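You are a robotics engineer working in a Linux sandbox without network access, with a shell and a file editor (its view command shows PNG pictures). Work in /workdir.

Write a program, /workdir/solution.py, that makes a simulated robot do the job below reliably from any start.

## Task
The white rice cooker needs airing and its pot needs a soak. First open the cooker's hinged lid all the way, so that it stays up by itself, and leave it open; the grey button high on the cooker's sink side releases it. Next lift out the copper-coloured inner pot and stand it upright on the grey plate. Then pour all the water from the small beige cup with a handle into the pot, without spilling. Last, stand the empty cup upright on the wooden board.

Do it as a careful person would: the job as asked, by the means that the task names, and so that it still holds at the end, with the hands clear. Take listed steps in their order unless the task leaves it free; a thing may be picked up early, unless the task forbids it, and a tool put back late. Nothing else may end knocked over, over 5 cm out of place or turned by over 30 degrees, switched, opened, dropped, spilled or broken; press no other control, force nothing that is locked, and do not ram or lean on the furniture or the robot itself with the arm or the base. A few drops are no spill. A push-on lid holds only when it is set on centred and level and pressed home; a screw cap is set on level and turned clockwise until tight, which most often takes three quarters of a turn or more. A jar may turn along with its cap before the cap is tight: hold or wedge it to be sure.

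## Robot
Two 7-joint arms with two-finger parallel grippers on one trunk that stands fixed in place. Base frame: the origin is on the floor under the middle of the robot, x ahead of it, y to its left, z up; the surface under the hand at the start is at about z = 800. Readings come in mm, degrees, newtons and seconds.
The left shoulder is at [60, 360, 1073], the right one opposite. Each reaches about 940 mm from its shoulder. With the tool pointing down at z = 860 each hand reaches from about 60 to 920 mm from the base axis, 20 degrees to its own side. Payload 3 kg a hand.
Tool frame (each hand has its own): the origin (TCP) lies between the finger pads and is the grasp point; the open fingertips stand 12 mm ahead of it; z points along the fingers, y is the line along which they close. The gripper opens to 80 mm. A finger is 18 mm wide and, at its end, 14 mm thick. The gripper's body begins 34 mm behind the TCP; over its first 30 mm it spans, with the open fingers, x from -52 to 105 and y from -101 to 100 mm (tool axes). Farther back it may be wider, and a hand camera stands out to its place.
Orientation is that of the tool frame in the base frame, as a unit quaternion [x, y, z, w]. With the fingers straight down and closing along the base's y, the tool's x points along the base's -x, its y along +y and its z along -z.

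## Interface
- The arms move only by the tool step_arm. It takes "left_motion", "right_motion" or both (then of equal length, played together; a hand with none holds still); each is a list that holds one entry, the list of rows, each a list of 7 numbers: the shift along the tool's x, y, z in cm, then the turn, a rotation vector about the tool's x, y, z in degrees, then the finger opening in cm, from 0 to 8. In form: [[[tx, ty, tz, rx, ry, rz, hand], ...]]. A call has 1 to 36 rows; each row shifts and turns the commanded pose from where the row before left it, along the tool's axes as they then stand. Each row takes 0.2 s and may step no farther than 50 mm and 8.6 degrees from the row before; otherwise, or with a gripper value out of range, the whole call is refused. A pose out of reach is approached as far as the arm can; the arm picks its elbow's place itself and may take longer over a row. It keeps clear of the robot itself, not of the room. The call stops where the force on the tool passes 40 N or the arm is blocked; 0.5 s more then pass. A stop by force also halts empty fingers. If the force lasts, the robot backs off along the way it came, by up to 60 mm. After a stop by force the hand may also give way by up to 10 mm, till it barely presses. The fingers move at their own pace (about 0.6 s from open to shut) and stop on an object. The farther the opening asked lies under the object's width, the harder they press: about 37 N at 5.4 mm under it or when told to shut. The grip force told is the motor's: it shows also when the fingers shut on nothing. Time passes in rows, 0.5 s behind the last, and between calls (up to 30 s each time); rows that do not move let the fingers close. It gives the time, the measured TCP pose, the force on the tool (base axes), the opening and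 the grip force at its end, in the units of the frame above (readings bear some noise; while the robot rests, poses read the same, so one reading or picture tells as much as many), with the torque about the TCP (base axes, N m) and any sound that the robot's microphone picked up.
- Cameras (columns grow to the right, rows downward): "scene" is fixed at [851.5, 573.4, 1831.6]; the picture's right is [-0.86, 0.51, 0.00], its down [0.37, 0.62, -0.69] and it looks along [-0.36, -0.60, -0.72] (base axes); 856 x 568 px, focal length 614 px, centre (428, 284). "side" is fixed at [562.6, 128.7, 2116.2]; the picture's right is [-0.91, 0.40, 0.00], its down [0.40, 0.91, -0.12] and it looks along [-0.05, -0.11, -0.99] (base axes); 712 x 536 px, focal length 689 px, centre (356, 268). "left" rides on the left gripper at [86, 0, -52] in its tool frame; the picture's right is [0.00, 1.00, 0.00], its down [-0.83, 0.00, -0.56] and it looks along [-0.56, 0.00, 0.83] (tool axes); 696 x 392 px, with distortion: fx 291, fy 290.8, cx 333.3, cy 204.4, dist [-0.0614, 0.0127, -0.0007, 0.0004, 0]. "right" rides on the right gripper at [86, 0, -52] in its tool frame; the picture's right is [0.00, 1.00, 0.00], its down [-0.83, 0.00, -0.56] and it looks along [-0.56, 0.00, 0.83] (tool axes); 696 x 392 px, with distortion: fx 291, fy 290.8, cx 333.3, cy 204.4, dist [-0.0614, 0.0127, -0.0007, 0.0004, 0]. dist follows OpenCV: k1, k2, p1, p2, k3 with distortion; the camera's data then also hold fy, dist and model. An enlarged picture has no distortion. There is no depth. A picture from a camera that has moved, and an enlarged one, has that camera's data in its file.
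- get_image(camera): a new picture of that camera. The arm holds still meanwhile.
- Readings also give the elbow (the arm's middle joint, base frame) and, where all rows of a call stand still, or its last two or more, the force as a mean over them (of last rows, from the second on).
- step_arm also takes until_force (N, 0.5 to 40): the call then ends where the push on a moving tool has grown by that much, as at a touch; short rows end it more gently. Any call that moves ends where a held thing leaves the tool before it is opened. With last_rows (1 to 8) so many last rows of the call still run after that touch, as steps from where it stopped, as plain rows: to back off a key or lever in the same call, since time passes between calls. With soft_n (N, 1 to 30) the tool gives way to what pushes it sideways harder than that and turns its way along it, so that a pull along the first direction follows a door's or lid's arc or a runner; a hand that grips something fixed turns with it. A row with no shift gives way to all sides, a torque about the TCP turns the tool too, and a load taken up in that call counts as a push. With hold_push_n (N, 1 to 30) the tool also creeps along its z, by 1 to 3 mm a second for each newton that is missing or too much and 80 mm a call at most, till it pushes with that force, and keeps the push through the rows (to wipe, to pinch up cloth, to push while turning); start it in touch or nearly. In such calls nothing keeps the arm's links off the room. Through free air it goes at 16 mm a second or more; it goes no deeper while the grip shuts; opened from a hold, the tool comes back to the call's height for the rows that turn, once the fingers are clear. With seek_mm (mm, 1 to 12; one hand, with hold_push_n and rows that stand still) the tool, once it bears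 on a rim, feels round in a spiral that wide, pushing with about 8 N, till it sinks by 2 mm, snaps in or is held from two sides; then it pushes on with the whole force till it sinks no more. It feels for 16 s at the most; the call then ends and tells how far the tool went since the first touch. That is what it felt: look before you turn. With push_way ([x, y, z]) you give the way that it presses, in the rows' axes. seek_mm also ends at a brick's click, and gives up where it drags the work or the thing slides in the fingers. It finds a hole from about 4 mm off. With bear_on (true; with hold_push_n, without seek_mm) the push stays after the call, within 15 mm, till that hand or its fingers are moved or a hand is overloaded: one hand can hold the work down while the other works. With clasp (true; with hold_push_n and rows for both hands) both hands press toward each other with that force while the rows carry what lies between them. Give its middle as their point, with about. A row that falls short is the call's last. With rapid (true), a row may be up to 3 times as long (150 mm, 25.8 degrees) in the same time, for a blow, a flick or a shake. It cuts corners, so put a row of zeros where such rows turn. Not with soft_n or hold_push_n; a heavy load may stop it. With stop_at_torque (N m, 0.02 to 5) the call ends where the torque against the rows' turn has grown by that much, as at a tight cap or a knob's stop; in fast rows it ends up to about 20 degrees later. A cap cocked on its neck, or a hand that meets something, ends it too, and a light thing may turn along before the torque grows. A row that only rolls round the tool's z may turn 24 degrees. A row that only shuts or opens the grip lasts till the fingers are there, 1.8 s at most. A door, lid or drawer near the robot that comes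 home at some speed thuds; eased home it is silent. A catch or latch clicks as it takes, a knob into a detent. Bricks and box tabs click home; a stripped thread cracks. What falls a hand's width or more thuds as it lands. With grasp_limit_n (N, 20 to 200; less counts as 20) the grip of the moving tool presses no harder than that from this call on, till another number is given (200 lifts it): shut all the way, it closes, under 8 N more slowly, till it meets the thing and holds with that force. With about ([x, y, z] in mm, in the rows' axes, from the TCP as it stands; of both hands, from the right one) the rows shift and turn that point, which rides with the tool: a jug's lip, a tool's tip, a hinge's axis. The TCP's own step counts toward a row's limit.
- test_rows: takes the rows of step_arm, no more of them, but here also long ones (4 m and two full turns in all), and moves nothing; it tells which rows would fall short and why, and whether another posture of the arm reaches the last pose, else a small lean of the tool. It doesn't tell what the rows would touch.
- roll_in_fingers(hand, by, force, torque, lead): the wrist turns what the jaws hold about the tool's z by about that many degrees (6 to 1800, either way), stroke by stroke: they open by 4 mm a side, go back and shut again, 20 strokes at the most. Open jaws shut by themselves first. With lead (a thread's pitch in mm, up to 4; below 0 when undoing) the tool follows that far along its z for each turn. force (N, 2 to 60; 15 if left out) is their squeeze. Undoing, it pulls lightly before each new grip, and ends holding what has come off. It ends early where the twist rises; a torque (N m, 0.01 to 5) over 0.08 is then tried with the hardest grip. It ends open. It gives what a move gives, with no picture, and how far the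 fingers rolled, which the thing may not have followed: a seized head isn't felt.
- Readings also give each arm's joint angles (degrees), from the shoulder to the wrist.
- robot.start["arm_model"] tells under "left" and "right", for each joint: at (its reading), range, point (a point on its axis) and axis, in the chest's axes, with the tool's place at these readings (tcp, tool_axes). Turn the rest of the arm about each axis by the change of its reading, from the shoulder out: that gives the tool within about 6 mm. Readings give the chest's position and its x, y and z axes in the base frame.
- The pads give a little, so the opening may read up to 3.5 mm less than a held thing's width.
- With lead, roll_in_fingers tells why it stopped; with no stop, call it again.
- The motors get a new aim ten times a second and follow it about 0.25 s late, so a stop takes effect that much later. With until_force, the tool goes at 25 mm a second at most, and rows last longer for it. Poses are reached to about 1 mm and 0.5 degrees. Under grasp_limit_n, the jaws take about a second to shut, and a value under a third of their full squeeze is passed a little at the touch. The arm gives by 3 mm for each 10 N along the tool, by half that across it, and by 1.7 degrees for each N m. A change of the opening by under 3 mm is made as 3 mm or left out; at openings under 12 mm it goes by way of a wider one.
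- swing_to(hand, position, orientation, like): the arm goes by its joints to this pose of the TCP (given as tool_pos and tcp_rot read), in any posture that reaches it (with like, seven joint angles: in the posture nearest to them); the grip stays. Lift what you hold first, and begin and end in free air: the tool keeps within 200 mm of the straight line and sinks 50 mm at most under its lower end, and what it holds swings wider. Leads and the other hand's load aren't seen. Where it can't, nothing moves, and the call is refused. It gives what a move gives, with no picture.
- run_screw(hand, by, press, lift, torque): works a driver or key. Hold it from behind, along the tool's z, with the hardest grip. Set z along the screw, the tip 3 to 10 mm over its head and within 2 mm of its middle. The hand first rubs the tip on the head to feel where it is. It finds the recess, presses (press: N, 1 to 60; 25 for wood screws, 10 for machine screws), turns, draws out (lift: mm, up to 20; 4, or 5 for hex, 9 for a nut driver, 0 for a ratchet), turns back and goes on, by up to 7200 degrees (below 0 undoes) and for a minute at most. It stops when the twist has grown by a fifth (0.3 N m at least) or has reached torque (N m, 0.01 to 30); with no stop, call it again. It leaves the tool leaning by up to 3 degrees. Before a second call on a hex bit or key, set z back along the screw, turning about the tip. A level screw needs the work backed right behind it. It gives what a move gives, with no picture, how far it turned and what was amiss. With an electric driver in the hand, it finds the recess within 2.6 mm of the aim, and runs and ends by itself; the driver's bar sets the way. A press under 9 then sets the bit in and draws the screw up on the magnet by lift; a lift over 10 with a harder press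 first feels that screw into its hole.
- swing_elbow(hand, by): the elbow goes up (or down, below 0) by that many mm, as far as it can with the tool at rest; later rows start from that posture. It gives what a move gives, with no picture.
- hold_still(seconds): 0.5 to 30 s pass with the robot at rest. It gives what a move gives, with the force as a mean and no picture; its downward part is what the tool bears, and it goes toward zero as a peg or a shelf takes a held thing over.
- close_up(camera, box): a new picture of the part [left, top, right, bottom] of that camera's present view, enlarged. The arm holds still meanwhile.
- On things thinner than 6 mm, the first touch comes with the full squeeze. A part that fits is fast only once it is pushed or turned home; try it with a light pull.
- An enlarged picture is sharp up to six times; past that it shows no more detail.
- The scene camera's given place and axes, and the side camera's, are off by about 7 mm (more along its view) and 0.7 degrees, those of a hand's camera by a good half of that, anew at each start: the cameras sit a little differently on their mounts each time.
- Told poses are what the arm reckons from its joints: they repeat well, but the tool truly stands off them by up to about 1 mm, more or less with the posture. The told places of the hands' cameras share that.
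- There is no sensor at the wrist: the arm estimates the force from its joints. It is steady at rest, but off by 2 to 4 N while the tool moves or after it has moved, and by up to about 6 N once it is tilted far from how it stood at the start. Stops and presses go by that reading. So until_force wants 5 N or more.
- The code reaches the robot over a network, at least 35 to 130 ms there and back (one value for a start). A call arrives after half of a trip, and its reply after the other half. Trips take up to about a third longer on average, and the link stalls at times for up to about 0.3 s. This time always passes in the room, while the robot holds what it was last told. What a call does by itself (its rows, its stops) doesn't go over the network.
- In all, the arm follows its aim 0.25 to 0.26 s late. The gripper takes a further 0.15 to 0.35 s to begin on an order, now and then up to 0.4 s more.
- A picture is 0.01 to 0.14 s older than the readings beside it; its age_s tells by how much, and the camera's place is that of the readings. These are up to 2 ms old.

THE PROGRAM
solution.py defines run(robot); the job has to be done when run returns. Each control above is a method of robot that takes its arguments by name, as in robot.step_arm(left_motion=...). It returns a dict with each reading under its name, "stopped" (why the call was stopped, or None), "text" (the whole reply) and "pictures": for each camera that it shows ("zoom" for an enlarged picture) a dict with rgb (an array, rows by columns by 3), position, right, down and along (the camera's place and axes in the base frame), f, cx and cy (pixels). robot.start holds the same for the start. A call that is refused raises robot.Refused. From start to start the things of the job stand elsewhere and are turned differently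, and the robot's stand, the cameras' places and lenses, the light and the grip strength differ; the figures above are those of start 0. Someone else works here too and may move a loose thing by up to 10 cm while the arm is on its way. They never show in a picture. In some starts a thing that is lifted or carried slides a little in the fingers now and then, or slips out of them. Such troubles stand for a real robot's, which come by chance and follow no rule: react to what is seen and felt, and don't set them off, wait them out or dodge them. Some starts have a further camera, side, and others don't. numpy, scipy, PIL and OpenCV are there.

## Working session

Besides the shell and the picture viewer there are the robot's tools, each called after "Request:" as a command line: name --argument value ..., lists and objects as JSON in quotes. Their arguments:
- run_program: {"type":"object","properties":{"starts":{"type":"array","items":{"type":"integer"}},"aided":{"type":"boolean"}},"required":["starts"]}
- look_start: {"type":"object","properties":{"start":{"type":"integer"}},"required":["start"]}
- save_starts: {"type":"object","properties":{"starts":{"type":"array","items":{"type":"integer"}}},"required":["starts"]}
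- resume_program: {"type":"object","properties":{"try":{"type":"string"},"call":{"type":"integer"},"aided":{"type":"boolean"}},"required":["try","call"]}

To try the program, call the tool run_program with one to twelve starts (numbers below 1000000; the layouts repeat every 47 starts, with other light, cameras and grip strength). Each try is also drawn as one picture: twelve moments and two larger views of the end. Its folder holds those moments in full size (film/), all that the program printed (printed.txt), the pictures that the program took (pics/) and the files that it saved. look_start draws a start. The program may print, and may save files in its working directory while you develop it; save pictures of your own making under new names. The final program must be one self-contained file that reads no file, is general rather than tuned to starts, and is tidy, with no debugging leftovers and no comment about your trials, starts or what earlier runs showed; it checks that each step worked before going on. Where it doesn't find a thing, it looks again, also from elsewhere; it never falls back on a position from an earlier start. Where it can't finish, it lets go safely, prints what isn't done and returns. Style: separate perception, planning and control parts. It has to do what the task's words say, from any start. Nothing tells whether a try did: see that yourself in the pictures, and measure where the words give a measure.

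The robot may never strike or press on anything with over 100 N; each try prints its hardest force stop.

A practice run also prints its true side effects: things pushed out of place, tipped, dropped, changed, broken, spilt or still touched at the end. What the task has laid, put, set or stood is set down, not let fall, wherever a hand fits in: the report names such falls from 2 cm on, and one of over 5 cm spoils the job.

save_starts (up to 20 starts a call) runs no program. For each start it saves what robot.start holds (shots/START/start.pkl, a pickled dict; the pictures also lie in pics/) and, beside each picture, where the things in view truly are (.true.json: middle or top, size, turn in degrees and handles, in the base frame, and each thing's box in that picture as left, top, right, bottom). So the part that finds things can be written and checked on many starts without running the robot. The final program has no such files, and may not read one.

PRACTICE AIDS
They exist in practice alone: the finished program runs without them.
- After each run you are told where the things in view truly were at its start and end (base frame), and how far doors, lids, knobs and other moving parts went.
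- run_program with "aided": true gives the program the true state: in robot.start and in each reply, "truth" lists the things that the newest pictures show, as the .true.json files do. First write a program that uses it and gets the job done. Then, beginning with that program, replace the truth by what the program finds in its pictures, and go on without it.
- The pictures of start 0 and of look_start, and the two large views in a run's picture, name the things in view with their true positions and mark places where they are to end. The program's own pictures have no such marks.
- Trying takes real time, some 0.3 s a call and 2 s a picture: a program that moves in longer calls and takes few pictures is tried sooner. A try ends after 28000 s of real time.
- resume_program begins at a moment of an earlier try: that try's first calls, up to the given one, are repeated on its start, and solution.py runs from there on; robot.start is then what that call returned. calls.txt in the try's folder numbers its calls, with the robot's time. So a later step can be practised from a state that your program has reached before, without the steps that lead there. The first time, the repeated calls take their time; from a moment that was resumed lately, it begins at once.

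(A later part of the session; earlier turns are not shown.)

View /workdir/out/a.png

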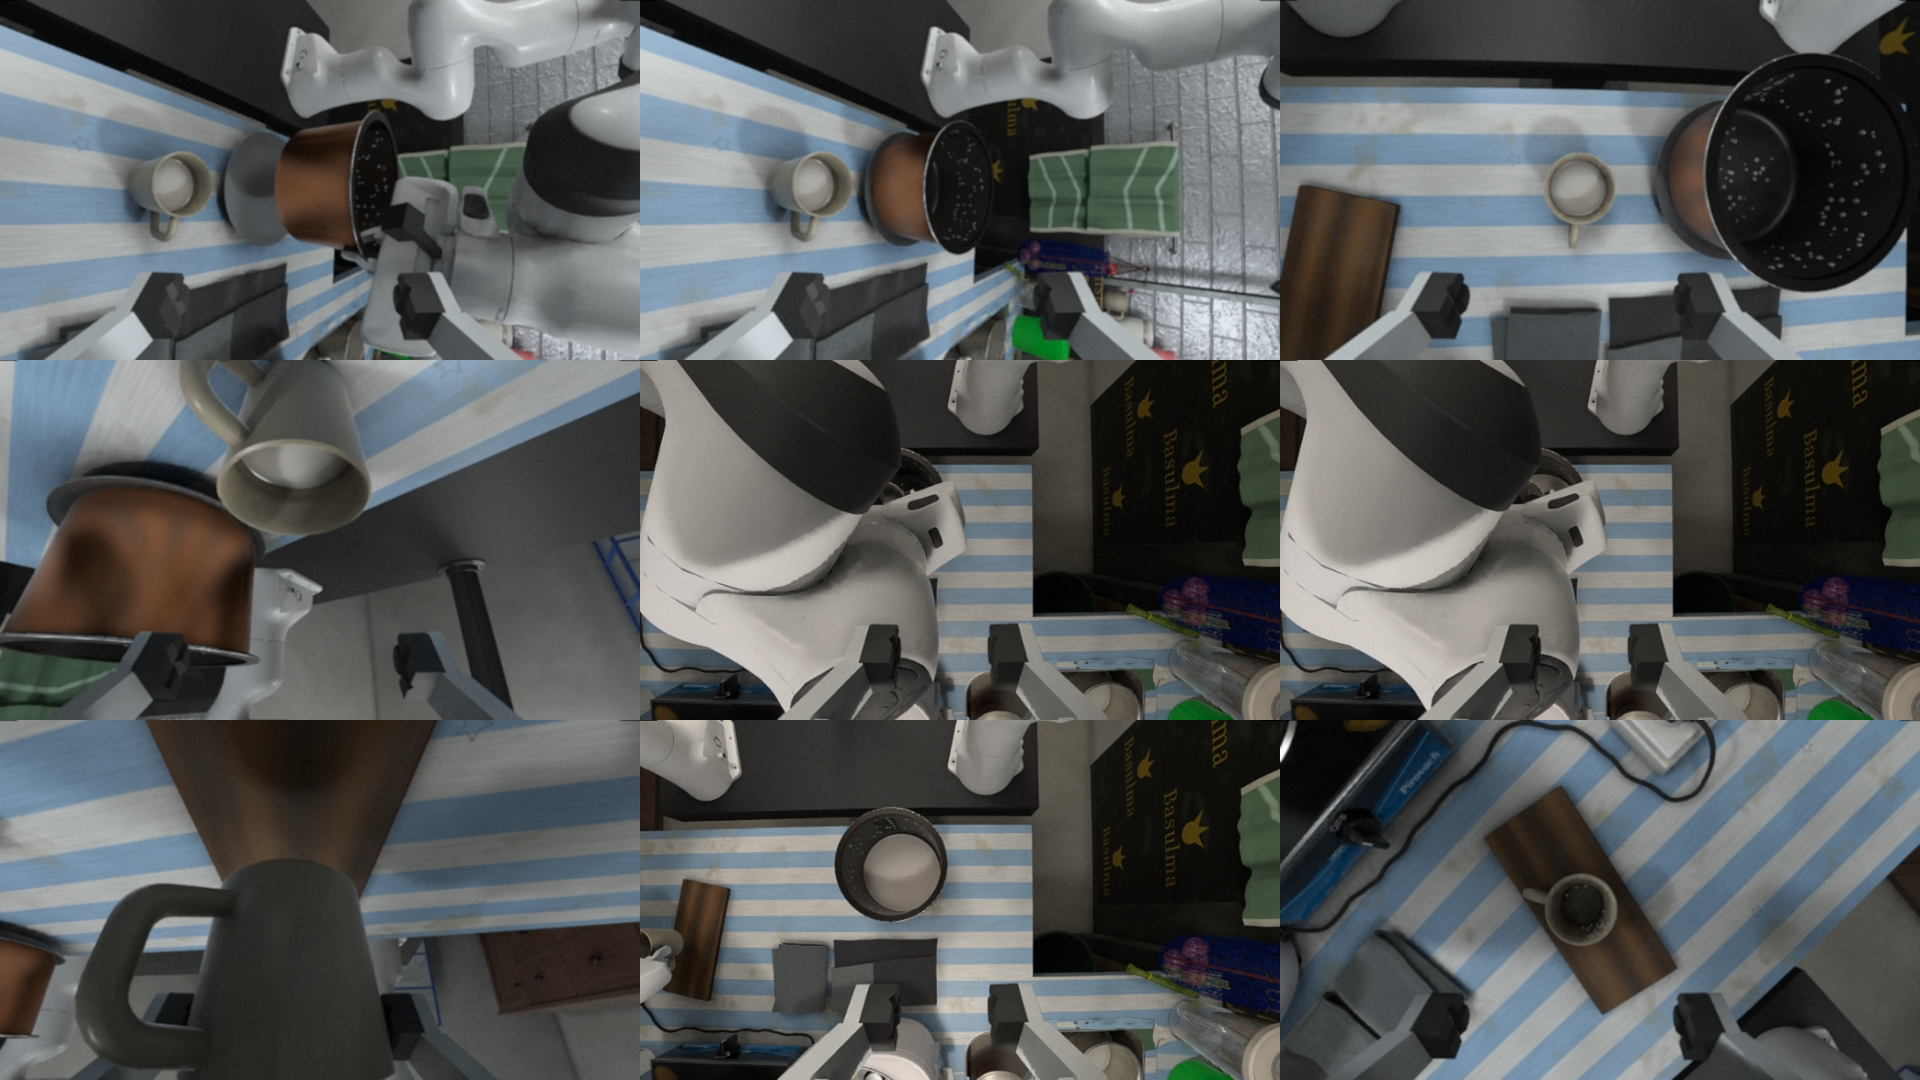

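View /workdir/runs/020_start1/film.png

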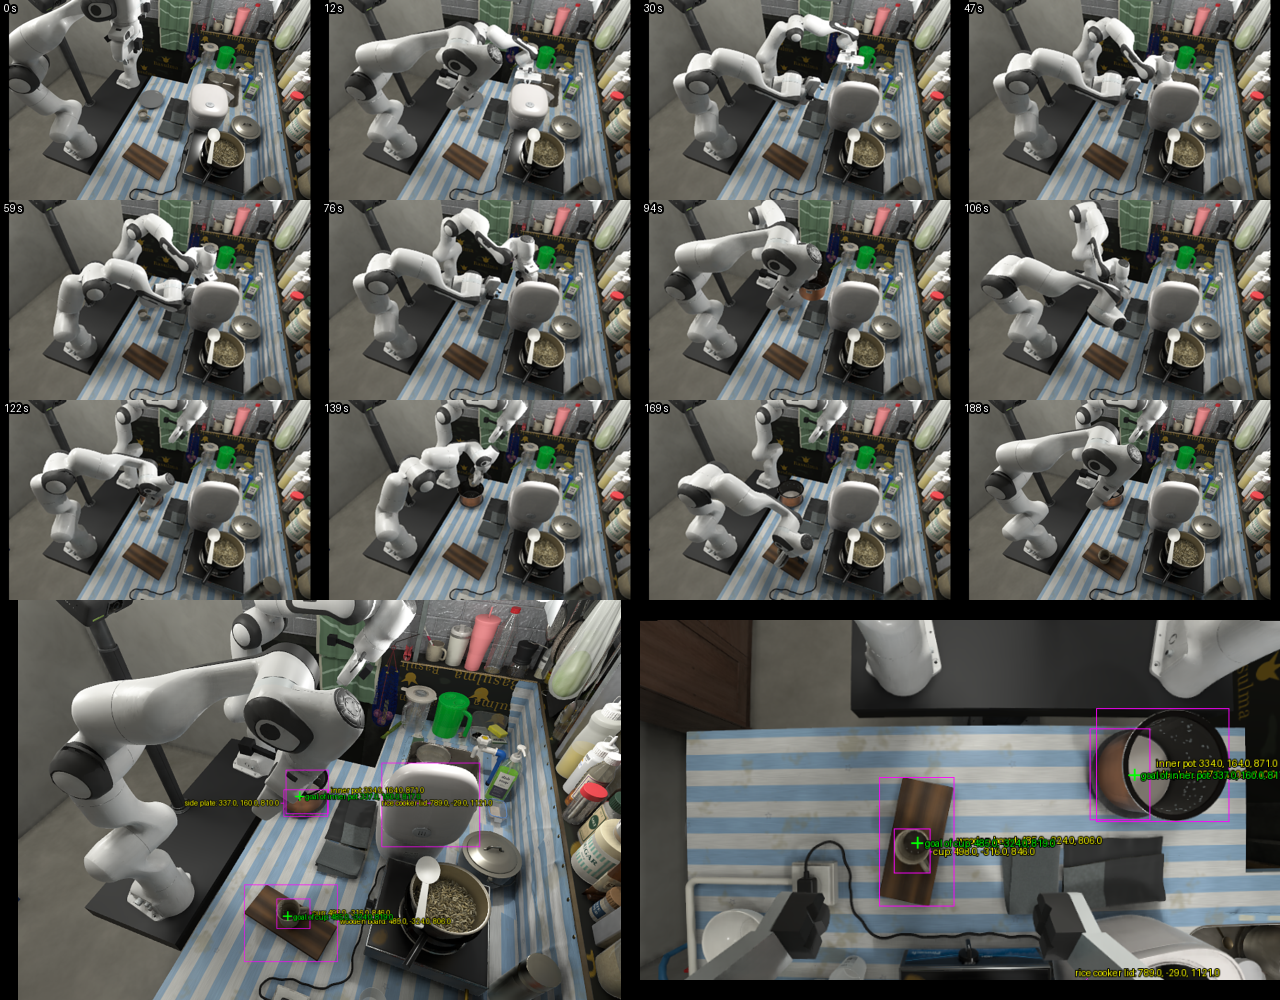

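Request:
run_program --starts '[0,2,3,4,5,6]' --aided true

```text
start 0: the program ran to its end; ended at 180 s after 89 calls; force stops 0; side effects: none; picture: runs/021_start0/film.png
truly, at the start (base frame, mm): rice cooker lid middle [817.0, 60.0, 1016.0], turned to 1.5 degrees (shut 0.0, open 86.0); side plate middle [388.0, 228.0, 810.0], turned -68.0 degrees; cup middle [355.0, 8.0, 834.0], turned 60.0 degrees; wooden board middle [557.0, -347.0, 806.0], turned 113.0 degrees
truly, at the end (base frame, mm): rice cooker lid middle [839.0, -79.0, 1121.0], turned to 86.0 degrees (shut 0.0, open 86.0); inner pot middle [389.0, 229.0, 870.0], turned 116.0 degrees; side plate middle [388.0, 228.0, 810.0], turned -69.0 degrees; cup middle [561.0, -347.0, 846.0], turned -38.0 degrees; wooden board middle [557.0, -347.0, 806.0], turned 113.0 degrees
truly, parts that move: rice cooker lid turns from 0 (shut) to 86 (open) degrees: 1.5 at the start, 1.5 to 86 on the way, 86 at the end; lid release button slides from 0 (shut) to 5 (open) mm: -0 at the start, -0 to 3.9 on the way, -0 at the end; cook lever slides from 0 (shut) to 14 (open) mm: -0 at the start, -0 to -0 on the way, -0 at the end; soap pump slides from 0 (shut) to 16 (open) mm: -0 at the start, -0 to -0 on the way, -0 at the end; left soap box clip turns from 0 (shut) to 90 (open) degrees: 60 at the start, 60 to 60 on the way, 60 at the end; right soap box clip turns from 0 (shut) to 90 (open) degrees: 60 at the start, 60 to 60 on the way, 60 at the end; stove knob turns from 0 (shut) to 160 (open) degrees: 0 at the start, 0 to 0 on the way, 0 at the end; pot sensor slides from 0 (shut) to 5 (open) mm: -0 at the start, -0 to -0 on the way, -0 at the end
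ue [389.0, 229.0, 870.0] yaw 116.0 tilt 1 now None (0.1s)
  134.5 r 10 p[360.7 227.1 975.5] w66.6 F[ 0  0 -1] q[ 53  17   9 119 -41  20  57]  
          held [362.0, 229.0, 953.0] yaw -127.0 tilt 0 now None
  142.1 r 35 p[ 400.3  227.9 1033.6] w66.6 F[ 1 -1  0] q[16 61 45 68 41 98 29]  
          held [377.4, 231.6, 1049.0] yaw -76.0 tilt 110 now None
  144.7 r 10 p[ 400.2  227.9 1033.4] w66.6 F[ 1 -1  0] q[16 61 45 68 41 98 29]  
          held [377.4, 232.6, 1048.0] yaw -76.0 tilt 110 now None
  149.1 r 19 p[360.4 227.7 975.5] w66.2 F[ 1  0 -1] q[ 57  17   5 119 -39  19  56]  
          held [362.0, 229.0, 953.0] yaw -127.0 tilt 0 now None
  150.4 r  4 p[ 364.9  227.3 1022.9] w66.2 F[ 1 -1  1] q[ 54  13   9 118 -32  24  49]  
          held [366.0, 229.0, 1001.0] yaw -127.0 tilt 0 now None
== stand_cup
== search
SEE 18 find_board -> ([548.7, -338.1, 812.0] 113.8) | true [557.0, -347.0, 806.0] yaw 113.0 tilt 0 now None (0.0s)
  155.2 r 20 p[ 456.5  -55.1 1024.1] w66.2 F[ 0 -2  0] q[ 35 -11  -1 143  42  35 -83]  
          held [457.2, -53.1, 1002.0] yaw -83.0 tilt 0 now None
  159.8 r 20 p[ 549.  -339.7 1024.1] w66.2 F[-2 -1  0] q[  17    6  -23  118   23   81 -145]  
          held [548.0, -338.0, 1002.0] yaw -37.0 tilt 0 now None
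  162.0 r  8 p[ 549.5 -340.2  918.8] w66.2 F[0 0 0] q[  15   15  -21  122   28   69 -152]  
          held [548.0, -338.0, 896.0] yaw -37.0 tilt 0 now None
SEE 19 find_board -> ([547.3, -335.1, 812.0] 113.8) | true [557.0, -347.0, 806.0] yaw 113.0 tilt 0 now None (0.0s)
   BAD WRONG
  164.3 r  8 p[ 549.9 -339.4  882.5] w66.2 F[-1 -1  0] q[  17   20  -22  123   31   66 -154]  
          held [549.2, -337.8, 860.0] yaw -38.0 tilt 0 now None
  167.5 r 17 p[ 550.  -340.2  868.4] w66.2 F[ 0 -1  1] q[  16   21  -21  122   32   64 -155] stopped in row 13 (right hand): the force on the tool changed by as much as 
          held [549.2, -337.8, 846.0] yaw -38.0 tilt 0 now None
  168.8 r  2 p[ 550.  -340.1  868.4] w80.0 F[ 0 -1  1] q[  16   21  -21  122   32   64 -155]  
  172.2 r 14 p[ 549.4 -339.6  937.9] w80.0 F[-1  0  0] q[  16   13  -22  122   27   71 -150]  
  175.7 r 13 p[ 529.4 -318.8 1051. ] w80.0 F[ 0 -2  0] q[ 13 -18  -3 146 -39  41 -97]  
SEE 20 find_cup -> ([549.2, -337.6, 880.0] 322.0) | true [549.2, -337.8, 846.0] yaw -38.0 tilt 0 now None (0.0s)
SEE 21 holds_water -> False | true [549.2, -337.8, 846.0] yaw -38.0 tilt 0 now None (0.0s)
  180.3 r 19 p[ 451.8 -260.2 1308.9] w80.0 F[ 0 -1 -1] q[  6  -1   4  83   8 132  14]

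start 2: the program ran to its end; ended at 192 s after 91 calls; force stops 0; side effects: none; picture: runs/021_start2/film.png
truly, at the start (base frame, mm): rice cooker lid middle [767.0, 110.0, 1016.0], turned to 1.5 degrees (shut 0.0, open 86.0); side plate middle [321.0, 306.0, 810.0], turned 148.0 degrees; cup middle [293.0, -165.0, 834.0], turned 128.0 degrees; wooden board middle [581.0, -299.0, 806.0], turned 112.0 degrees
truly, at the end (base frame, mm): rice cooker lid middle [789.0, -29.0, 1121.0], turned to 86.0 degrees (shut 0.0, open 86.0); inner pot middle [322.0, 308.0, 871.0], turned 117.0 degrees; side plate middle [322.0, 306.0, 810.0], turned 146.0 degrees; cup middle [582.0, -308.0, 846.0], turned -71.0 degrees; wooden board middle [581.0, -299.0, 806.0], turned 112.0 degrees
truly, parts that move: rice cooker lid turns from 0 (shut) to 86 (open) degrees: 1.5 at the start, 1.5 to 86 on the way, 86 at the end; lid release button slides from 0 (shut) to 5 (open) mm: -0 at the start, -0 to 4 on the way, -0 at the end; cook lever slides from 0 (shut) to 14 (open) mm: -0 at the start, -0 to -0 on the way, -0 at the end; tap knob turns from 0 (shut) to 180 (open) degrees: 0 at the start, 0 to 0 on the way, 0 at the end; soap pump slides from 0 (shut) to 16 (open) mm: -0 at the start, -0 to -0 on the way, -0 at the end; right soap box clip turns from 0 (shut) to 90 (open) degrees: 60 at the start, 60 to 60 on the way, 60 at the end; stove knob turns from 0 (shut) to 160 (open) degrees: 0 at the start, 0 to 0 on the way, 0 at the end; pot sensor slides from 0 (shut) to 5 (open) mm: -0 at the start, -0 to -0 on the way, -0 at the end
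one
SEE 17 find_resting_pot -> ([319.5, 305.6, 928.7] [0.0, 0.0, 1.0]) | true [322.0, 308.0, 871.0] yaw 117.0 tilt 1 now None (0.1s)
  144.6 r 10 p[297.8 304.7 975.2] w68.2 F[ 0  0 -1] q[ 51  26  22 106 -50  32  68]  
          held [298.0, 305.0, 952.0] yaw 4.0 tilt 0 now None
  152.1 r 35 p[ 336.5  303.6 1033.7] w68.0 F[-1  3  0] q[18 73 64 65 25 85 38]  
          held [325.6, 301.6, 1027.0] yaw 167.0 tilt 110 now None
  154.7 r 10 p[ 336.5  303.6 1033.7] w68.0 F[-1  3 -1] q[18 73 64 65 25 85 38]  
          held [325.6, 301.6, 1027.0] yaw 167.0 tilt 110 now None
  159.2 r 19 p[297.8 305.  976. ] w68.0 F[ 0 -1 -2] q[ 52  26  21 106 -48  31  67]  
          held [298.0, 305.0, 953.0] yaw 4.0 tilt 1 now None
  160.6 r  4 p[ 298.7  304.  1022.8] w68.0 F[-1 -1 -1] q[ 50  22  23 106 -43  35  62]  
          held [299.0, 304.0, 1000.0] yaw 4.0 tilt 0 now None
== stand_cup
== search
SEE 18 find_board -> ([578.3, -295.0, 812.0] 112.2) | true [581.0, -299.0, 806.0] yaw 112.0 tilt 0 now None (0.0s)
  165.8 r 22 p[ 437.     4.9 1024.8] w68.0 F[ 1 -1 -1] q[ 35  -7  11 140 -40  31  76]  
          held [437.6, 4.4, 1002.0] yaw -34.0 tilt 0 now None
  170.7 r 22 p[ 575.1 -295.3 1026.4] w68.0 F[ 1 -2  0] q[ 14  -8  -5 141 -43  32  79]  
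          held [575.1, -295.8, 1003.0] yaw -71.0 tilt 0 now None
  172.9 r  8 p[ 576.7 -293.4  917.7] w68.0 F[ 0 -2  0] q[ 12   6  -5 141 -62  22  99]  
          held [577.1, -293.8, 895.0] yaw -71.0 tilt 0 now None
SEE 19 find_board -> None | true [581.0, -299.0, 806.0] yaw 112.0 tilt 0 now None (0.0s)
   BAD MISSED
  175.2 r  8 p[ 577.1 -293.8  882.5] w68.0 F[ 1 -2  0] q[ 13  11  -7 139 -71  19 107]  
          held [577.1, -293.8, 859.0] yaw -71.0 tilt 0 now None
  178.3 r 17 p[ 576.9 -293.5  869.1] w67.8 F[-1 -1  2] q[ 13  13  -7 138 -73  19 111] stopped in row 13 (right hand): the force on the tool changed by as much as 
          held [577.1, -293.8, 846.0] yaw -71.0 tilt 0 now None
  179.7 r  2 p[ 576.9 -293.5  869.1] w79.8 F[ 0 -1  2] q[ 13  13  -7 138 -73  19 110]  
  183.1 r 14 p[ 576.4 -294.6  938.9] w79.8 F[ 2  0 -3] q[ 12   3  -5 141 -58  24  94]  
  188.0 r 20 p[ 542.5 -331.6 1044.7] w79.8 F[-1  0  0] q[ 29 -18 -31 147  40  34  85]  
SEE 20 find_cup -> ([575.8, -292.0, 880.0] 288.0) | true [577.1, -293.8, 846.0] yaw -71.0 tilt 0 now None (0.0s)
SEE 21 holds_water -> False | true [577.1, -293.8, 846.0] yaw -71.0 tilt 0 now None (0.0s)
  192.4 r 17 p[ 451.7 -257.1 1308.2] w79.8 F[ 0 -1  0] q[ 38  -1 -28  83   8 132  15]

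start 3: the program ran to its end; ended at 1 s after 1 calls; force stops 0; side effects: cooker lid was not taken as far as it goes; picture: runs/021_start3/film.png
truly, at the start (base frame, mm): rice cooker lid middle [717.0, 110.0, 1016.0], turned to 1.5 degrees (shut 0.0, open 86.0); side plate middle [296.0, 279.0, 810.0], turned -102.0 degrees; cup middle [341.0, 87.0, 834.0], turned 157.0 degrees; wooden board middle [447.0, -287.0, 806.0], turned -83.0 degrees
truly, at the end (base frame, mm): rice cooker lid middle [717.0, 110.0, 1016.0], turned to 1.5 degrees (shut 0.0, open 86.0); side plate middle [296.0, 279.0, 810.0], turned -102.0 degrees; cup middle [341.0, 87.0, 834.0], turned 157.0 degrees; wooden board middle [447.0, -287.0, 806.0], turned -83.0 degrees
truly, parts that move: rice cooker lid turns from 0 (shut) to 86 (open) degrees: 1.5 at the start, 1.5 to 1.5 on the way, 1.5 at the end
== survey
SEE 1 calibrate -> [ 0.6 -7.  -4.3] | true - (0.5s)
SEE 2 find_cooker -> ([716.5, 110.3, 989.0] 97.4) | true [717.0, 110.0, 1016.0] yaw None tilt None now 1.5 (0.2s)
SEE 3 calibrate -> [ 0.5 -0.7 -3.8] | true - (0.5s)
== search
Traceback (most recent call last):
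  File "solution.py", line 1280, in run
    try: _run(_Robot(robot))
         ~~~~^^^^^^^^^^^^^^^
  File "solution.py", line 1200, in run
    step()
    ~~~~^^
  File "solution.py", line 1274, in g
    try: return f(s, *a, **k)
                ~^^^^^^^^^^^^
  File "solution.py", line 1015, in survey
    self.cup = self.search("cup", lambda view: find_cup(view, WORK_MIDDLE + CUP_HEIGHT * UP, WORK_REACH),
               ~~~~~~~~~~~^^^^^^^^^^^^^^^^^^^^^^^^^^^^^^^^^^^^^^^^^^^^^^^^^^^^^^^^^^^^^^^^^^^^^^^^^^^^^^^
  File "solution.py", line 1274, in g
    try: return f(s, *a, **k)
                ~^^^^^^^^^^^^
  File "solution.py", line 995, in search
    self.park(arm)
    ~~~~~~~~~^^^^^
  File "solution.py", line 972, in park
    self.travel(arm, survey_pose(arm.side))
    ~~~~~~~~~~~^^^^^^^^^^^^^^^^^^^^^^^^^^^^
  File "solution.py", line 969, in travel
    arm.follow(arm.first_reachable(self.planner(arm).routes(goal)), FREE)
               ~~~~~~~~~~~~~~~~~~~^^^^^^^^^^^^^^^^^^^^^^^^^^^^^^^^
  File "solution.py", line 893, in first_reachable
    if self.reaches(path(option)):
       ~~~~~~~~~~~~^^^^^^^^^^^^^^
  File "solution.py", line 889, in reaches
    return "every row is in reach" in self.robot.test_rows(**{self.side + "_motion": [rows]})["text"]
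                                      ~~~~~~~~~~~~~~~~~~~~^^^^^^^^^^^^^^^^^^^^^^^^^^^^^^^^^^^
  File "solution.py", line 1226, in g
    rep = f(**kw); s._note(rep)
Refused: 8.01 is not a number from 0 to 8

start 4: the program ran to its end; ended at 29 s after 16 calls; force stops 0; side effects: none; picture: runs/021_start4/film.png
truly, at the start (base frame, mm): rice cooker lid middle [767.0, 110.0, 1016.0], turned to 1.5 degrees (shut 0.0, open 86.0); side plate middle [333.0, 154.0, 810.0], turned -170.0 degrees; cup middle [332.0, -285.0, 834.0], turned 124.0 degrees; wooden board middle [548.0, -234.0, 806.0], turned 10.0 degrees
truly, at the end (base frame, mm): rice cooker lid middle [789.0, -29.0, 1121.0], turned to 86.0 degrees (shut 0.0, open 86.0); inner pot middle [767.0, 112.0, 926.0], turned -91.0 degrees; side plate middle [333.0, 154.0, 810.0], turned -170.0 degrees; cup middle [332.0, -285.0, 834.0], turned 124.0 degrees; wooden board middle [548.0, -234.0, 806.0], turned 10.0 degrees; lid release button middle [745.0, 249.0, 963.0], slid to -0.0 (shut 0.0, open 5.0); cook lever middle [743.0, 264.0, 885.0], slid to -0.0 (shut 0.0, open 14.0); steel pot lid middle [871.0, 382.0, 811.0], turned -90.0 degrees; hand towel middle [569.0, -67.0, 811.0], its own corners [[490.0, -113.0, 803.0], [500.0, -118.0, 808.0], [504.0, -135.0, 809.0], [491.0, -111.0, 821.0]], 29% lying open; rice cooker middle [767.0, 112.0, 894.0], turned -81.0 degrees; plush cloth middle [568.0, 122.0, 806.0], its own corners [[479.0, 241.0, 803.0], [483.0, 7.0, 804.0], [545.0, 4.0, 808.0], [518.0, 239.0, 809.0]], 58% lying open; jar lid middle [848.0, 516.0, 753.0], turned -90.0 degrees; rice paddle middle [826.0, -232.0, 1054.0], turned 90.0 degrees; stove knob middle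 [711.0, -212.0, 850.0], turned to 0.0 degrees (shut 0.0, open 160.0); food box lid middle [902.0, 499.0, 743.0], turned -34.0 degrees; teaspoon middle [762.0, 508.0, 693.0], turned 32.0 degrees
truly, parts that move: rice cooker lid turns from 0 (shut) to 86 (open) degrees: 1.5 at the start, 1.5 to 86 on the way, 86 at the end; lid release button slides from 0 (shut) to 5 (open) mm: -0 at the start, -0 to 2 on the way, -0 at the end; cook lever slides from 0 (shut) to 14 (open) mm: -0 at the start, -0 to -0 on the way, -0 at the end; soap pump slides from 0 (shut) to 16 (open) mm: -0 at the start, -0 to -0 on the way, -0 at the end; left soap box clip turns from 0 (shut) to 90 (open) degrees: 60 at the start, 60 to 60 on the way, 60 at the end; right soap box clip turns from 0 (shut) to 90 (open) degrees: 60 at the start, 60 to 60 on the way, 60 at the end; stove knob turns from 0 (shut) to 160 (open) degrees: 0 at the start, 0 to 0 on the way, 0 at the end
== survey
SEE 1 calibrate -> [ 0.6 -2.4  2.7] | true - (0.6s)
SEE 2 find_cooker -> ([765.9, 113.3, 989.0] 96.7) | true [767.0, 110.0, 1016.0] yaw None tilt None now 1.5 (0.3s)
SEE 3 calibrate -> [-4.2 -3.3  9. ] | true - (0.4s)
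== search
    2.4 r  5 p[ 452.  -259.7 1308.3] w79.9 F[ 0  2 -1] q[ 15  -1  -5  83   8 132  14]  
SEE 4 find_cup -> ([337.0, -298.0, 868.0] 124.0) | true [340.4, -297.4, 834.0] yaw 124.0 tilt 0 now None (0.3s)
== open_lid
    4.5 l  2 p[ 375.6  166.  1446.1] w0.0 F[0 0 0] q[ 22 -18   7  79   2 118  29]  
    8.8 l 18 p[ 730.8  410.6 1050.9] w0.0 F[-1  2  0] q[ -7  35 -18  86  74  98  55]  
SEE 5 find_front -> ([765.5, 111.3, 989.0] 98.3) | true [767.0, 110.0, 1016.0] yaw None tilt None now 1.5 (0.2s)
   11.4 l  9 p[735.  314.9 964.9] w0.0 F[-2  2  1] q[ -3  40 -13  94  85  92  46]  
SEE 6 find_front -> ([765.9, 110.8, 989.0] 98.4) | true [767.0, 110.0, 1016.0] yaw None tilt None now 1.5 (0.2s)
   12.8 l  3 p[741.4 279.4 964.2] w0.0 F[-1  2  0] q[ -1  40 -11  94  87  89  46]  
   15.6 l 11 p[743.3 267.3 965.3] w0.0 F[0 5 0] q[  0  39 -11  95  88  87  46]  ['heard: click']
   18.3 l 11 p[ 722.8  405.2 1049.5] w0.0 F[-2  0  1] q[ -6  33 -19  90  75  96  54]  
   23.8 r 24 p[ 397.6 -115.4 1261.2] w79.9 F[-1  3  1] q[  44  -39   -8  134    2   63 -123]  
   29.1 r 24 p[ 573.3   12.3 1101.5] w79.9 F[-1  0  0] q[  38    4   -6  118 -145    7 -122]  
SEE 7 find_lid_angle -> 41.0 | true [789.0, -29.0, 1121.0] yaw None tilt None now 86.0 (0.1s)
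!! TROUBLE in open_lid the lid is not fully open
Traceback (most recent call last):
  File "solution.py", line 1280, in run
    try: _run(_Robot(robot))
         ~~~~^^^^^^^^^^^^^^^
  File "solution.py", line 1200, in run
    step()
    ~~~~^^
  File "solution.py", line 1274, in g
    try: return f(s, *a, **k)
                ~^^^^^^^^^^^^
  File "solution.py", line 1039, in open_lid
    raise Trouble("the lid is not fully open")
<run_path>.Trouble: the lid is not fully open

start 5: the program ran to its end; ended at 182 s after 89 calls; force stops 0; side effects: none; picture: runs/021_start5/film.png
truly, at the start (base frame, mm): rice cooker lid middle [767.0, 110.0, 1016.0], turned to 1.5 degrees (shut 0.0, open 86.0); side plate middle [327.0, 201.0, 810.0], turned 58.0 degrees; cup middle [268.0, -155.0, 834.0], turned -27.0 degrees; wooden board middle [519.0, -241.0, 806.0], turned 7.0 degrees
truly, at the end (base frame, mm): rice cooker lid middle [789.0, -29.0, 1121.0], turned to 86.0 degrees (shut 0.0, open 86.0); inner pot middle [314.0, 198.0, 871.0], turned 115.0 degrees; side plate middle [321.0, 196.0, 810.0], turned 56.0 degrees; cup middle [512.0, -253.0, 846.0], turned -125.0 degrees; wooden board middle [519.0, -241.0, 806.0], turned 7.0 degrees
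truly, parts that move: rice cooker lid turns from 0 (shut) to 86 (open) degrees: 1.5 at the start, 1.5 to 86 on the way, 86 at the end; lid release button slides from 0 (shut) to 5 (open) mm: -0 at the start, -0 to 2.1 on the way, -0 at the end; cook lever slides from 0 (shut) to 14 (open) mm: -0 at the start, -0 to -0 on the way, -0 at the end; tap knob turns from 0 (shut) to 180 (open) degrees: 0 at the start, 0 to 0 on the way, 0 at the end; soap pump slides from 0 (shut) to 16 (open) mm: -0 at the start, -0 to -0 on the way, -0 at the end; right soap box clip turns from 0 (shut) to 90 (open) degrees: 60 at the start, 60 to 60 on the way, 60 at the end; stove knob turns from 0 (shut) to 160 (open) degrees: 0 at the start, 0 to 0 on the way, 0 at the end; pot sensor slides from 0 (shut) to 5 (open) mm: -0 at the start, -0 to -0 on the way, -0 at the end
F[1 0 2] q[ 18   0  48 137 -13  13  18]  
          held [291.6, 174.3, 1003.0] yaw -155.0 tilt 0 now None
SEE 17 find_resting_pot -> ([320.3, 201.7, 928.8] [0.0, 0.0, 1.0]) | true [318.0, 204.0, 871.0] yaw 117.0 tilt 3 now None (0.1s)
  139.5 r 10 p[290.  170.7 975.4] w68.5 F[ 3  0 -1] q[ 23   8  39 137 -38   8  38]  
          held [292.6, 171.3, 954.0] yaw -155.0 tilt 0 now None
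  147.1 r 35 p[ 325.7  183.  1033.4] w68.1 F[0 4 0] q[ 12  65  58  73  24 107  30]  
          held [297.1, 175.4, 1055.0] yaw 6.0 tilt 110 now None
  149.6 r 10 p[ 325.7  182.9 1033.4] w68.1 F[0 4 0] q[ 12  65  58  73  24 107  30]  
          held [297.1, 175.4, 1055.0] yaw 6.0 tilt 110 now None
  154.0 r 19 p[289.1 171.3 976.7] w68.1 F[2 0 0] q[ 24   8  39 137 -37   8  37]  
          held [291.7, 172.1, 956.0] yaw -156.0 tilt 0 now None
  155.3 r  4 p[ 289.1  173.5 1022.6] w68.1 F[1 0 0] q[ 18   0  48 138 -13  13  18]  
          held [290.7, 174.1, 1001.0] yaw -156.0 tilt 0 now None
== stand_cup
== search
SEE 18 find_board -> ([518.2, -239.2, 812.0] 7.1) | true [519.0, -241.0, 806.0] yaw 7.0 tilt 0 now None (0.0s)
  162.5 r 32 p[ 521.  -239.7 1023.9] w68.1 F[ 1  0 -1] q[  19   -9  -12  139   36   53 -106]  
          held [521.6, -239.7, 1003.0] yaw -125.0 tilt 0 now None
  164.7 r  8 p[ 517.4 -240.6  918.4] w68.1 F[0 0 1] q[  20    2  -12  142   49   42 -121]  
          held [518.8, -240.9, 897.0] yaw -126.0 tilt 0 now None
SEE 19 find_board -> ([518.0, -239.3, 812.0] 7.3) | true [519.0, -241.0, 806.0] yaw 7.0 tilt 0 now None (0.0s)
  166.9 r  8 p[ 518.7 -241.4  883.2] w68.1 F[ 2 -1  0] q[  19    8  -11  141   54   40 -127]  
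          held [519.6, -241.7, 862.0] yaw -125.0 tilt 0 now None
  169.9 r 17 p[ 519.1 -240.9  867.5] w68.1 F[1 2 2] q[  19   10  -10  141   56   39 -129] stopped in row 12 (right hand): the force on the tool changed by as much as 
          held [520.6, -240.7, 846.0] yaw -125.0 tilt 0 now None
  171.3 r  2 p[ 519.  -240.8  867.5] w79.9 F[1 2 2] q[  19   10  -10  141   56   39 -129]  
  174.6 r 14 p[ 518.1 -240.6  937. ] w79.9 F[4 0 0] q[  19    0  -11  142   46   44 -118]  
  178.0 r 13 p[ 518.2 -212.2 1052.1] w79.9 F[ 1 -1  0] q[ 16  -3  11 124 -26  74 -52]  
SEE 20 find_cup -> ([519.2, -240.2, 880.0] 236.0) | true [520.6, -240.7, 846.0] yaw -125.0 tilt 0 now None (0.0s)
SEE 21 holds_water -> False | true [520.6, -240.7, 846.0] yaw -125.0 tilt 0 now None (0.0s)
  181.5 r 13 p[ 452.4 -260.1 1308. ] w79.9 F[ 0  0 -1] q[  6  -1   4  83   8 132  14]

start 6: the program ran to its end; ended at 179 s after 87 calls; force stops 0; side effects: none; picture: runs/021_start6/film.png
truly, at the start (base frame, mm): rice cooker lid middle [817.0, 110.0, 1016.0], turned to 1.5 degrees (shut 0.0, open 86.0); side plate middle [380.0, 95.0, 810.0], turned -98.0 degrees; cup middle [356.0, -216.0, 834.0], turned 166.0 degrees; wooden board middle [556.0, -371.0, 806.0], turned -175.0 degrees
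truly, at the end (base frame, mm): rice cooker lid middle [839.0, -28.0, 1121.0], turned to 86.0 degrees (shut 0.0, open 86.0); inner pot middle [378.0, 93.0, 871.0], turned -168.0 degrees; side plate middle [379.0, 93.0, 810.0], turned -98.0 degrees; cup middle [561.0, -354.0, 846.0], turned 53.0 degrees; wooden board middle [556.0, -371.0, 806.0], turned -175.0 degrees
truly, parts that move: rice cooker lid turns from 0 (shut) to 86 (open) degrees: 1.5 at the start, 1.5 to 86 on the way, 86 at the end; lid release button slides from 0 (shut) to 5 (open) mm: -0 at the start, -0 to 2.1 on the way, -0 at the end; cook lever slides from 0 (shut) to 14 (open) mm: -0 at the start, -0 to -0 on the way, -0 at the end; tap knob turns from 0 (shut) to 180 (open) degrees: 0 at the start, 0 to 0 on the way, 0 at the end; soap pump slides from 0 (shut) to 16 (open) mm: -0 at the start, -0 to -0 on the way, -0 at the end; right soap box clip turns from 0 (shut) to 90 (open) degrees: 60 at the start, 60 to 60 on the way, 60 at the end; left soap box clip turns from 0 (shut) to 90 (open) degrees: 60 at the start, 60 to 60 on the way, 60 at the end; stove knob turns from 0 (shut) to 160 (open) degrees: 0 at the start, 0 to 0 on the way, 0 at the end
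  98.9 1023.7] w68.1 F[-1  2 -2] q[ 89  -2 -27 132 -43  42  93]  
          held [358.0, 98.0, 1001.0] yaw -37.0 tilt 0 now None
SEE 17 find_resting_pot -> ([373.8, 91.9, 928.2] [0.0, 0.0, 1.0]) | true [378.0, 93.0, 871.0] yaw -168.0 tilt 1 now None (0.1s)
  133.6 r 10 p[352.   91.6 975. ] w68.1 F[ 0  0 -1] q[ 88   2 -26 135 -45  36  97]  
          held [350.9, 90.8, 952.0] yaw -36.0 tilt 0 now None
  141.2 r 35 p[390.5  92.1 995.4] w67.7 F[-1 -2 -1] q[ 48  48 -15  74  54 130  35]  
          held [372.3, 96.6, 993.0] yaw -115.0 tilt 110 now None
  143.8 r 10 p[390.5  92.2 995.1] w67.7 F[-1 -2 -1] q[ 48  48 -16  74  54 130  35]  
          held [372.3, 96.6, 992.0] yaw -115.0 tilt 110 now None
  148.2 r 19 p[352.1  91.7 975. ] w67.6 F[ 2  1 -1] q[ 90   2 -29 136 -46  36  98]  
          held [352.0, 91.0, 953.0] yaw -37.0 tilt 0 now None
  149.6 r  4 p[ 356.4   97.2 1023.8] w67.6 F[ 1  0 -2] q[ 90  -2 -27 132 -43  43  93]  
          held [356.0, 97.0, 1001.0] yaw -37.0 tilt 0 now None
== stand_cup
== search
SEE 18 find_board -> ([551.9, -363.0, 812.0] 5.0) | true [556.0, -371.0, 806.0] yaw -175.0 tilt 0 now None (0.0s)
  157.5 r 34 p[ 552.7 -363.9 1023.3] w67.6 F[-1  0 -3] q[ 85 -71 -81 129 -44  69 -61]  
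          held [552.0, -364.0, 1000.0] yaw 53.0 tilt 0 now None
  159.5 r  7 p[ 552.3 -364.9  918.6] w67.6 F[ 0  2 -2] q[ 87 -73 -94 132 -53  60 -63]  
          held [552.0, -365.0, 896.0] yaw 53.0 tilt 0 now None
SEE 19 find_board -> ([552.1, -362.9, 812.0] 5.3) | true [556.0, -371.0, 806.0] yaw -175.0 tilt 0 now None (0.0s)
  162.0 r  8 p[ 552.4 -365.3  882.7] w67.6 F[-1  1 -1] q[ 88 -74 -99 132 -56  56 -64]  
          held [552.0, -365.0, 860.0] yaw 53.0 tilt 0 now None
  165.1 r 17 p[ 552.7 -365.5  869. ] w67.6 F[ 2  2 -1] q[  89  -75 -101  132  -58   56  -63] stopped in row 13 (right hand): the force on the tool changed by as much as 
          held [552.0, -366.0, 846.0] yaw 53.0 tilt 0 now None
  166.5 r  2 p[ 552.6 -365.5  869. ] w79.6 F[ 2  2 -1] q[  89  -75 -101  132  -58   56  -63]  
  169.9 r 14 p[ 551.9 -364.8  938. ] w79.6 F[-2  1  0] q[ 86 -72 -92 132 -51  61 -63]  
  174.6 r 19 p[ 551.9 -336.6 1052.3] w79.6 F[ 0  0 -1] q[ 93 -20 -75 126 -48  78 -51]  
SEE 20 find_cup -> ([553.4, -365.5, 880.0] 48.0) | true [552.0, -366.0, 846.0] yaw 53.0 tilt 0 now None (0.0s)
SEE 21 holds_water -> False | true [552.0, -366.0, 846.0] yaw 53.0 tilt 0 now None (0.0s)
  178.9 r 17 p[ 450.3 -262.1 1308.1] w79.6 F[ 0 -2  1] q[ 61  -2 -49  83   7 132  15]
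```

```bash
cd /workdir && grep -h -B1 BAD runs/021_*/printed.txt | grep -v '^--' | cut -c1-150 | paste - - ; sed -n '/== take_cup/,/== stand_cup/p' runs/021_start5/printed.txt | cut -c1-140; ls runs/021_start5/film
```

```text
SEE 13 find_plate -> None | true [388.0, 228.0, 810.0] yaw -68.0 tilt 0 now None (0.1s)	   BAD MISSED
SEE 19 find_board -> ([547.3, -335.1, 812.0] 113.8) | true [557.0, -347.0, 806.0] yaw 113.0 tilt 0 now None (0.0s)	   BAD WRONG
SEE 13 find_plate -> None | true [321.0, 306.0, 810.0] yaw 148.0 tilt 0 now None (0.2s)	   BAD MISSED
SEE 19 find_board -> None | true [581.0, -299.0, 806.0] yaw 112.0 tilt 0 now None (0.0s)	   BAD MISSED
SEE 4 find_cup -> None | true [370.6, -219.6, 834.0] yaw 166.0 tilt 0 now None (0.3s)	   BAD MISSED
SEE 13 find_plate -> None | true [380.0, 95.0, 810.0] yaw -98.0 tilt 0 now None (0.2s)	   BAD MISSED
== take_cup
  114.7 r  2 p[ 386.5  -76.3 1074. ] w79.9 F[-2  1 -1] q[ 19  -4   0 132  53  92 -25]  
  117.0 r  8 p[ 300.4 -149.4 1033.6] w79.9 F[ 0  1 -1] q[ 21 -16  11 140  16  90  10]  
SEE 15 find_cup -> ([251.0, -148.5, 868.0] 332.0) | true [254.6, -148.2, 834.0] yaw -27.0 tilt 0 now None (0.0s)
  122.4 r 23 p[ 251.7 -147.9  941.8] w79.9 F[ 1  1 -1] q[  43  -18   -4  157   15   68 -158]  
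SEE 16 find_cup -> ([253.5, -148.0, 868.0] 334.0) | true [254.6, -148.2, 834.0] yaw -27.0 tilt 0 now None (0.0s)
  123.7 r  3 p[ 255.2 -147.5  896.9] w79.9 F[0 2 1] q[  43  -11   -4  158   17   59 -161]  
  126.0 r  9 p[ 255.4 -147.6  855.7] w79.9 F[-1  1  0] q[  44   -3   -4  159   19   52 -163]  
  127.9 r  2 p[ 255.4 -147.6  855.7] w68.5 F[-1  1  0] q[  44   -3   -4  159   19   52 -163]  
          held [254.6, -148.2, 834.0] yaw -27.0 tilt 0 now None
  129.6 r  6 p[ 255.9 -147.9  885.6] w68.5 F[ 0  3 -1] q[  43   -8   -4  158   17   58 -161]  
          held [255.6, -148.2, 864.0] yaw -27.0 tilt 0 now None
== pour
  136.8 r 31 p[ 289.8  173.9 1024.2] w68.5 F[1 0 2] q[ 18   0  48 137 -13  13  18]  
          held [291.6, 174.3, 1003.0] yaw -155.0 tilt 0 now None
SEE 17 find_resting_pot -> ([320.3, 201.7, 928.8] [0.0, 0.0, 1.0]) | true [318.0, 204.0, 871.0] yaw 117.0 tilt 3 now None (0.1s)
  139.5 r 10 p[290.  170.7 975.4] w68.5 F[ 3  0 -1] q[ 23   8  39 137 -38   8  38]  
          held [292.6, 171.3, 954.0] yaw -155.0 tilt 0 now None
  147.1 r 35 p[ 325.7  183.  1033.4] w68.1 F[0 4 0] q[ 12  65  58  73  24 107  30]  
          held [297.1, 175.4, 1055.0] yaw 6.0 tilt 110 now None
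  149.6 r 10 p[ 325.7  182.9 1033.4] w68.1 F[0 4 0] q[ 12  65  58  73  24 107  30]  
          held [297.1, 175.4, 1055.0] yaw 6.0 tilt 110 now None
  154.0 r 19 p[289.1 171.3 976.7] w68.1 F[2 0 0] q[ 24   8  39 137 -37   8  37]  
          held [291.7, 172.1, 956.0] yaw -156.0 tilt 0 now None
  155.3 r  4 p[ 289.1  173.5 1022.6] w68.1 F[1 0 0] q[ 18   0  48 138 -13  13  18]  
          held [290.7, 174.1, 1001.0] yaw -156.0 tilt 0 now None
== stand_cup
00_0s.png
01_11s.png
02_31s.png
03_46s.png
04_60s.png
05_72s.png
06_91s.png
07_102s.png
08_117s.png
09_137s.png
10_165s.png
11_182s.png
```

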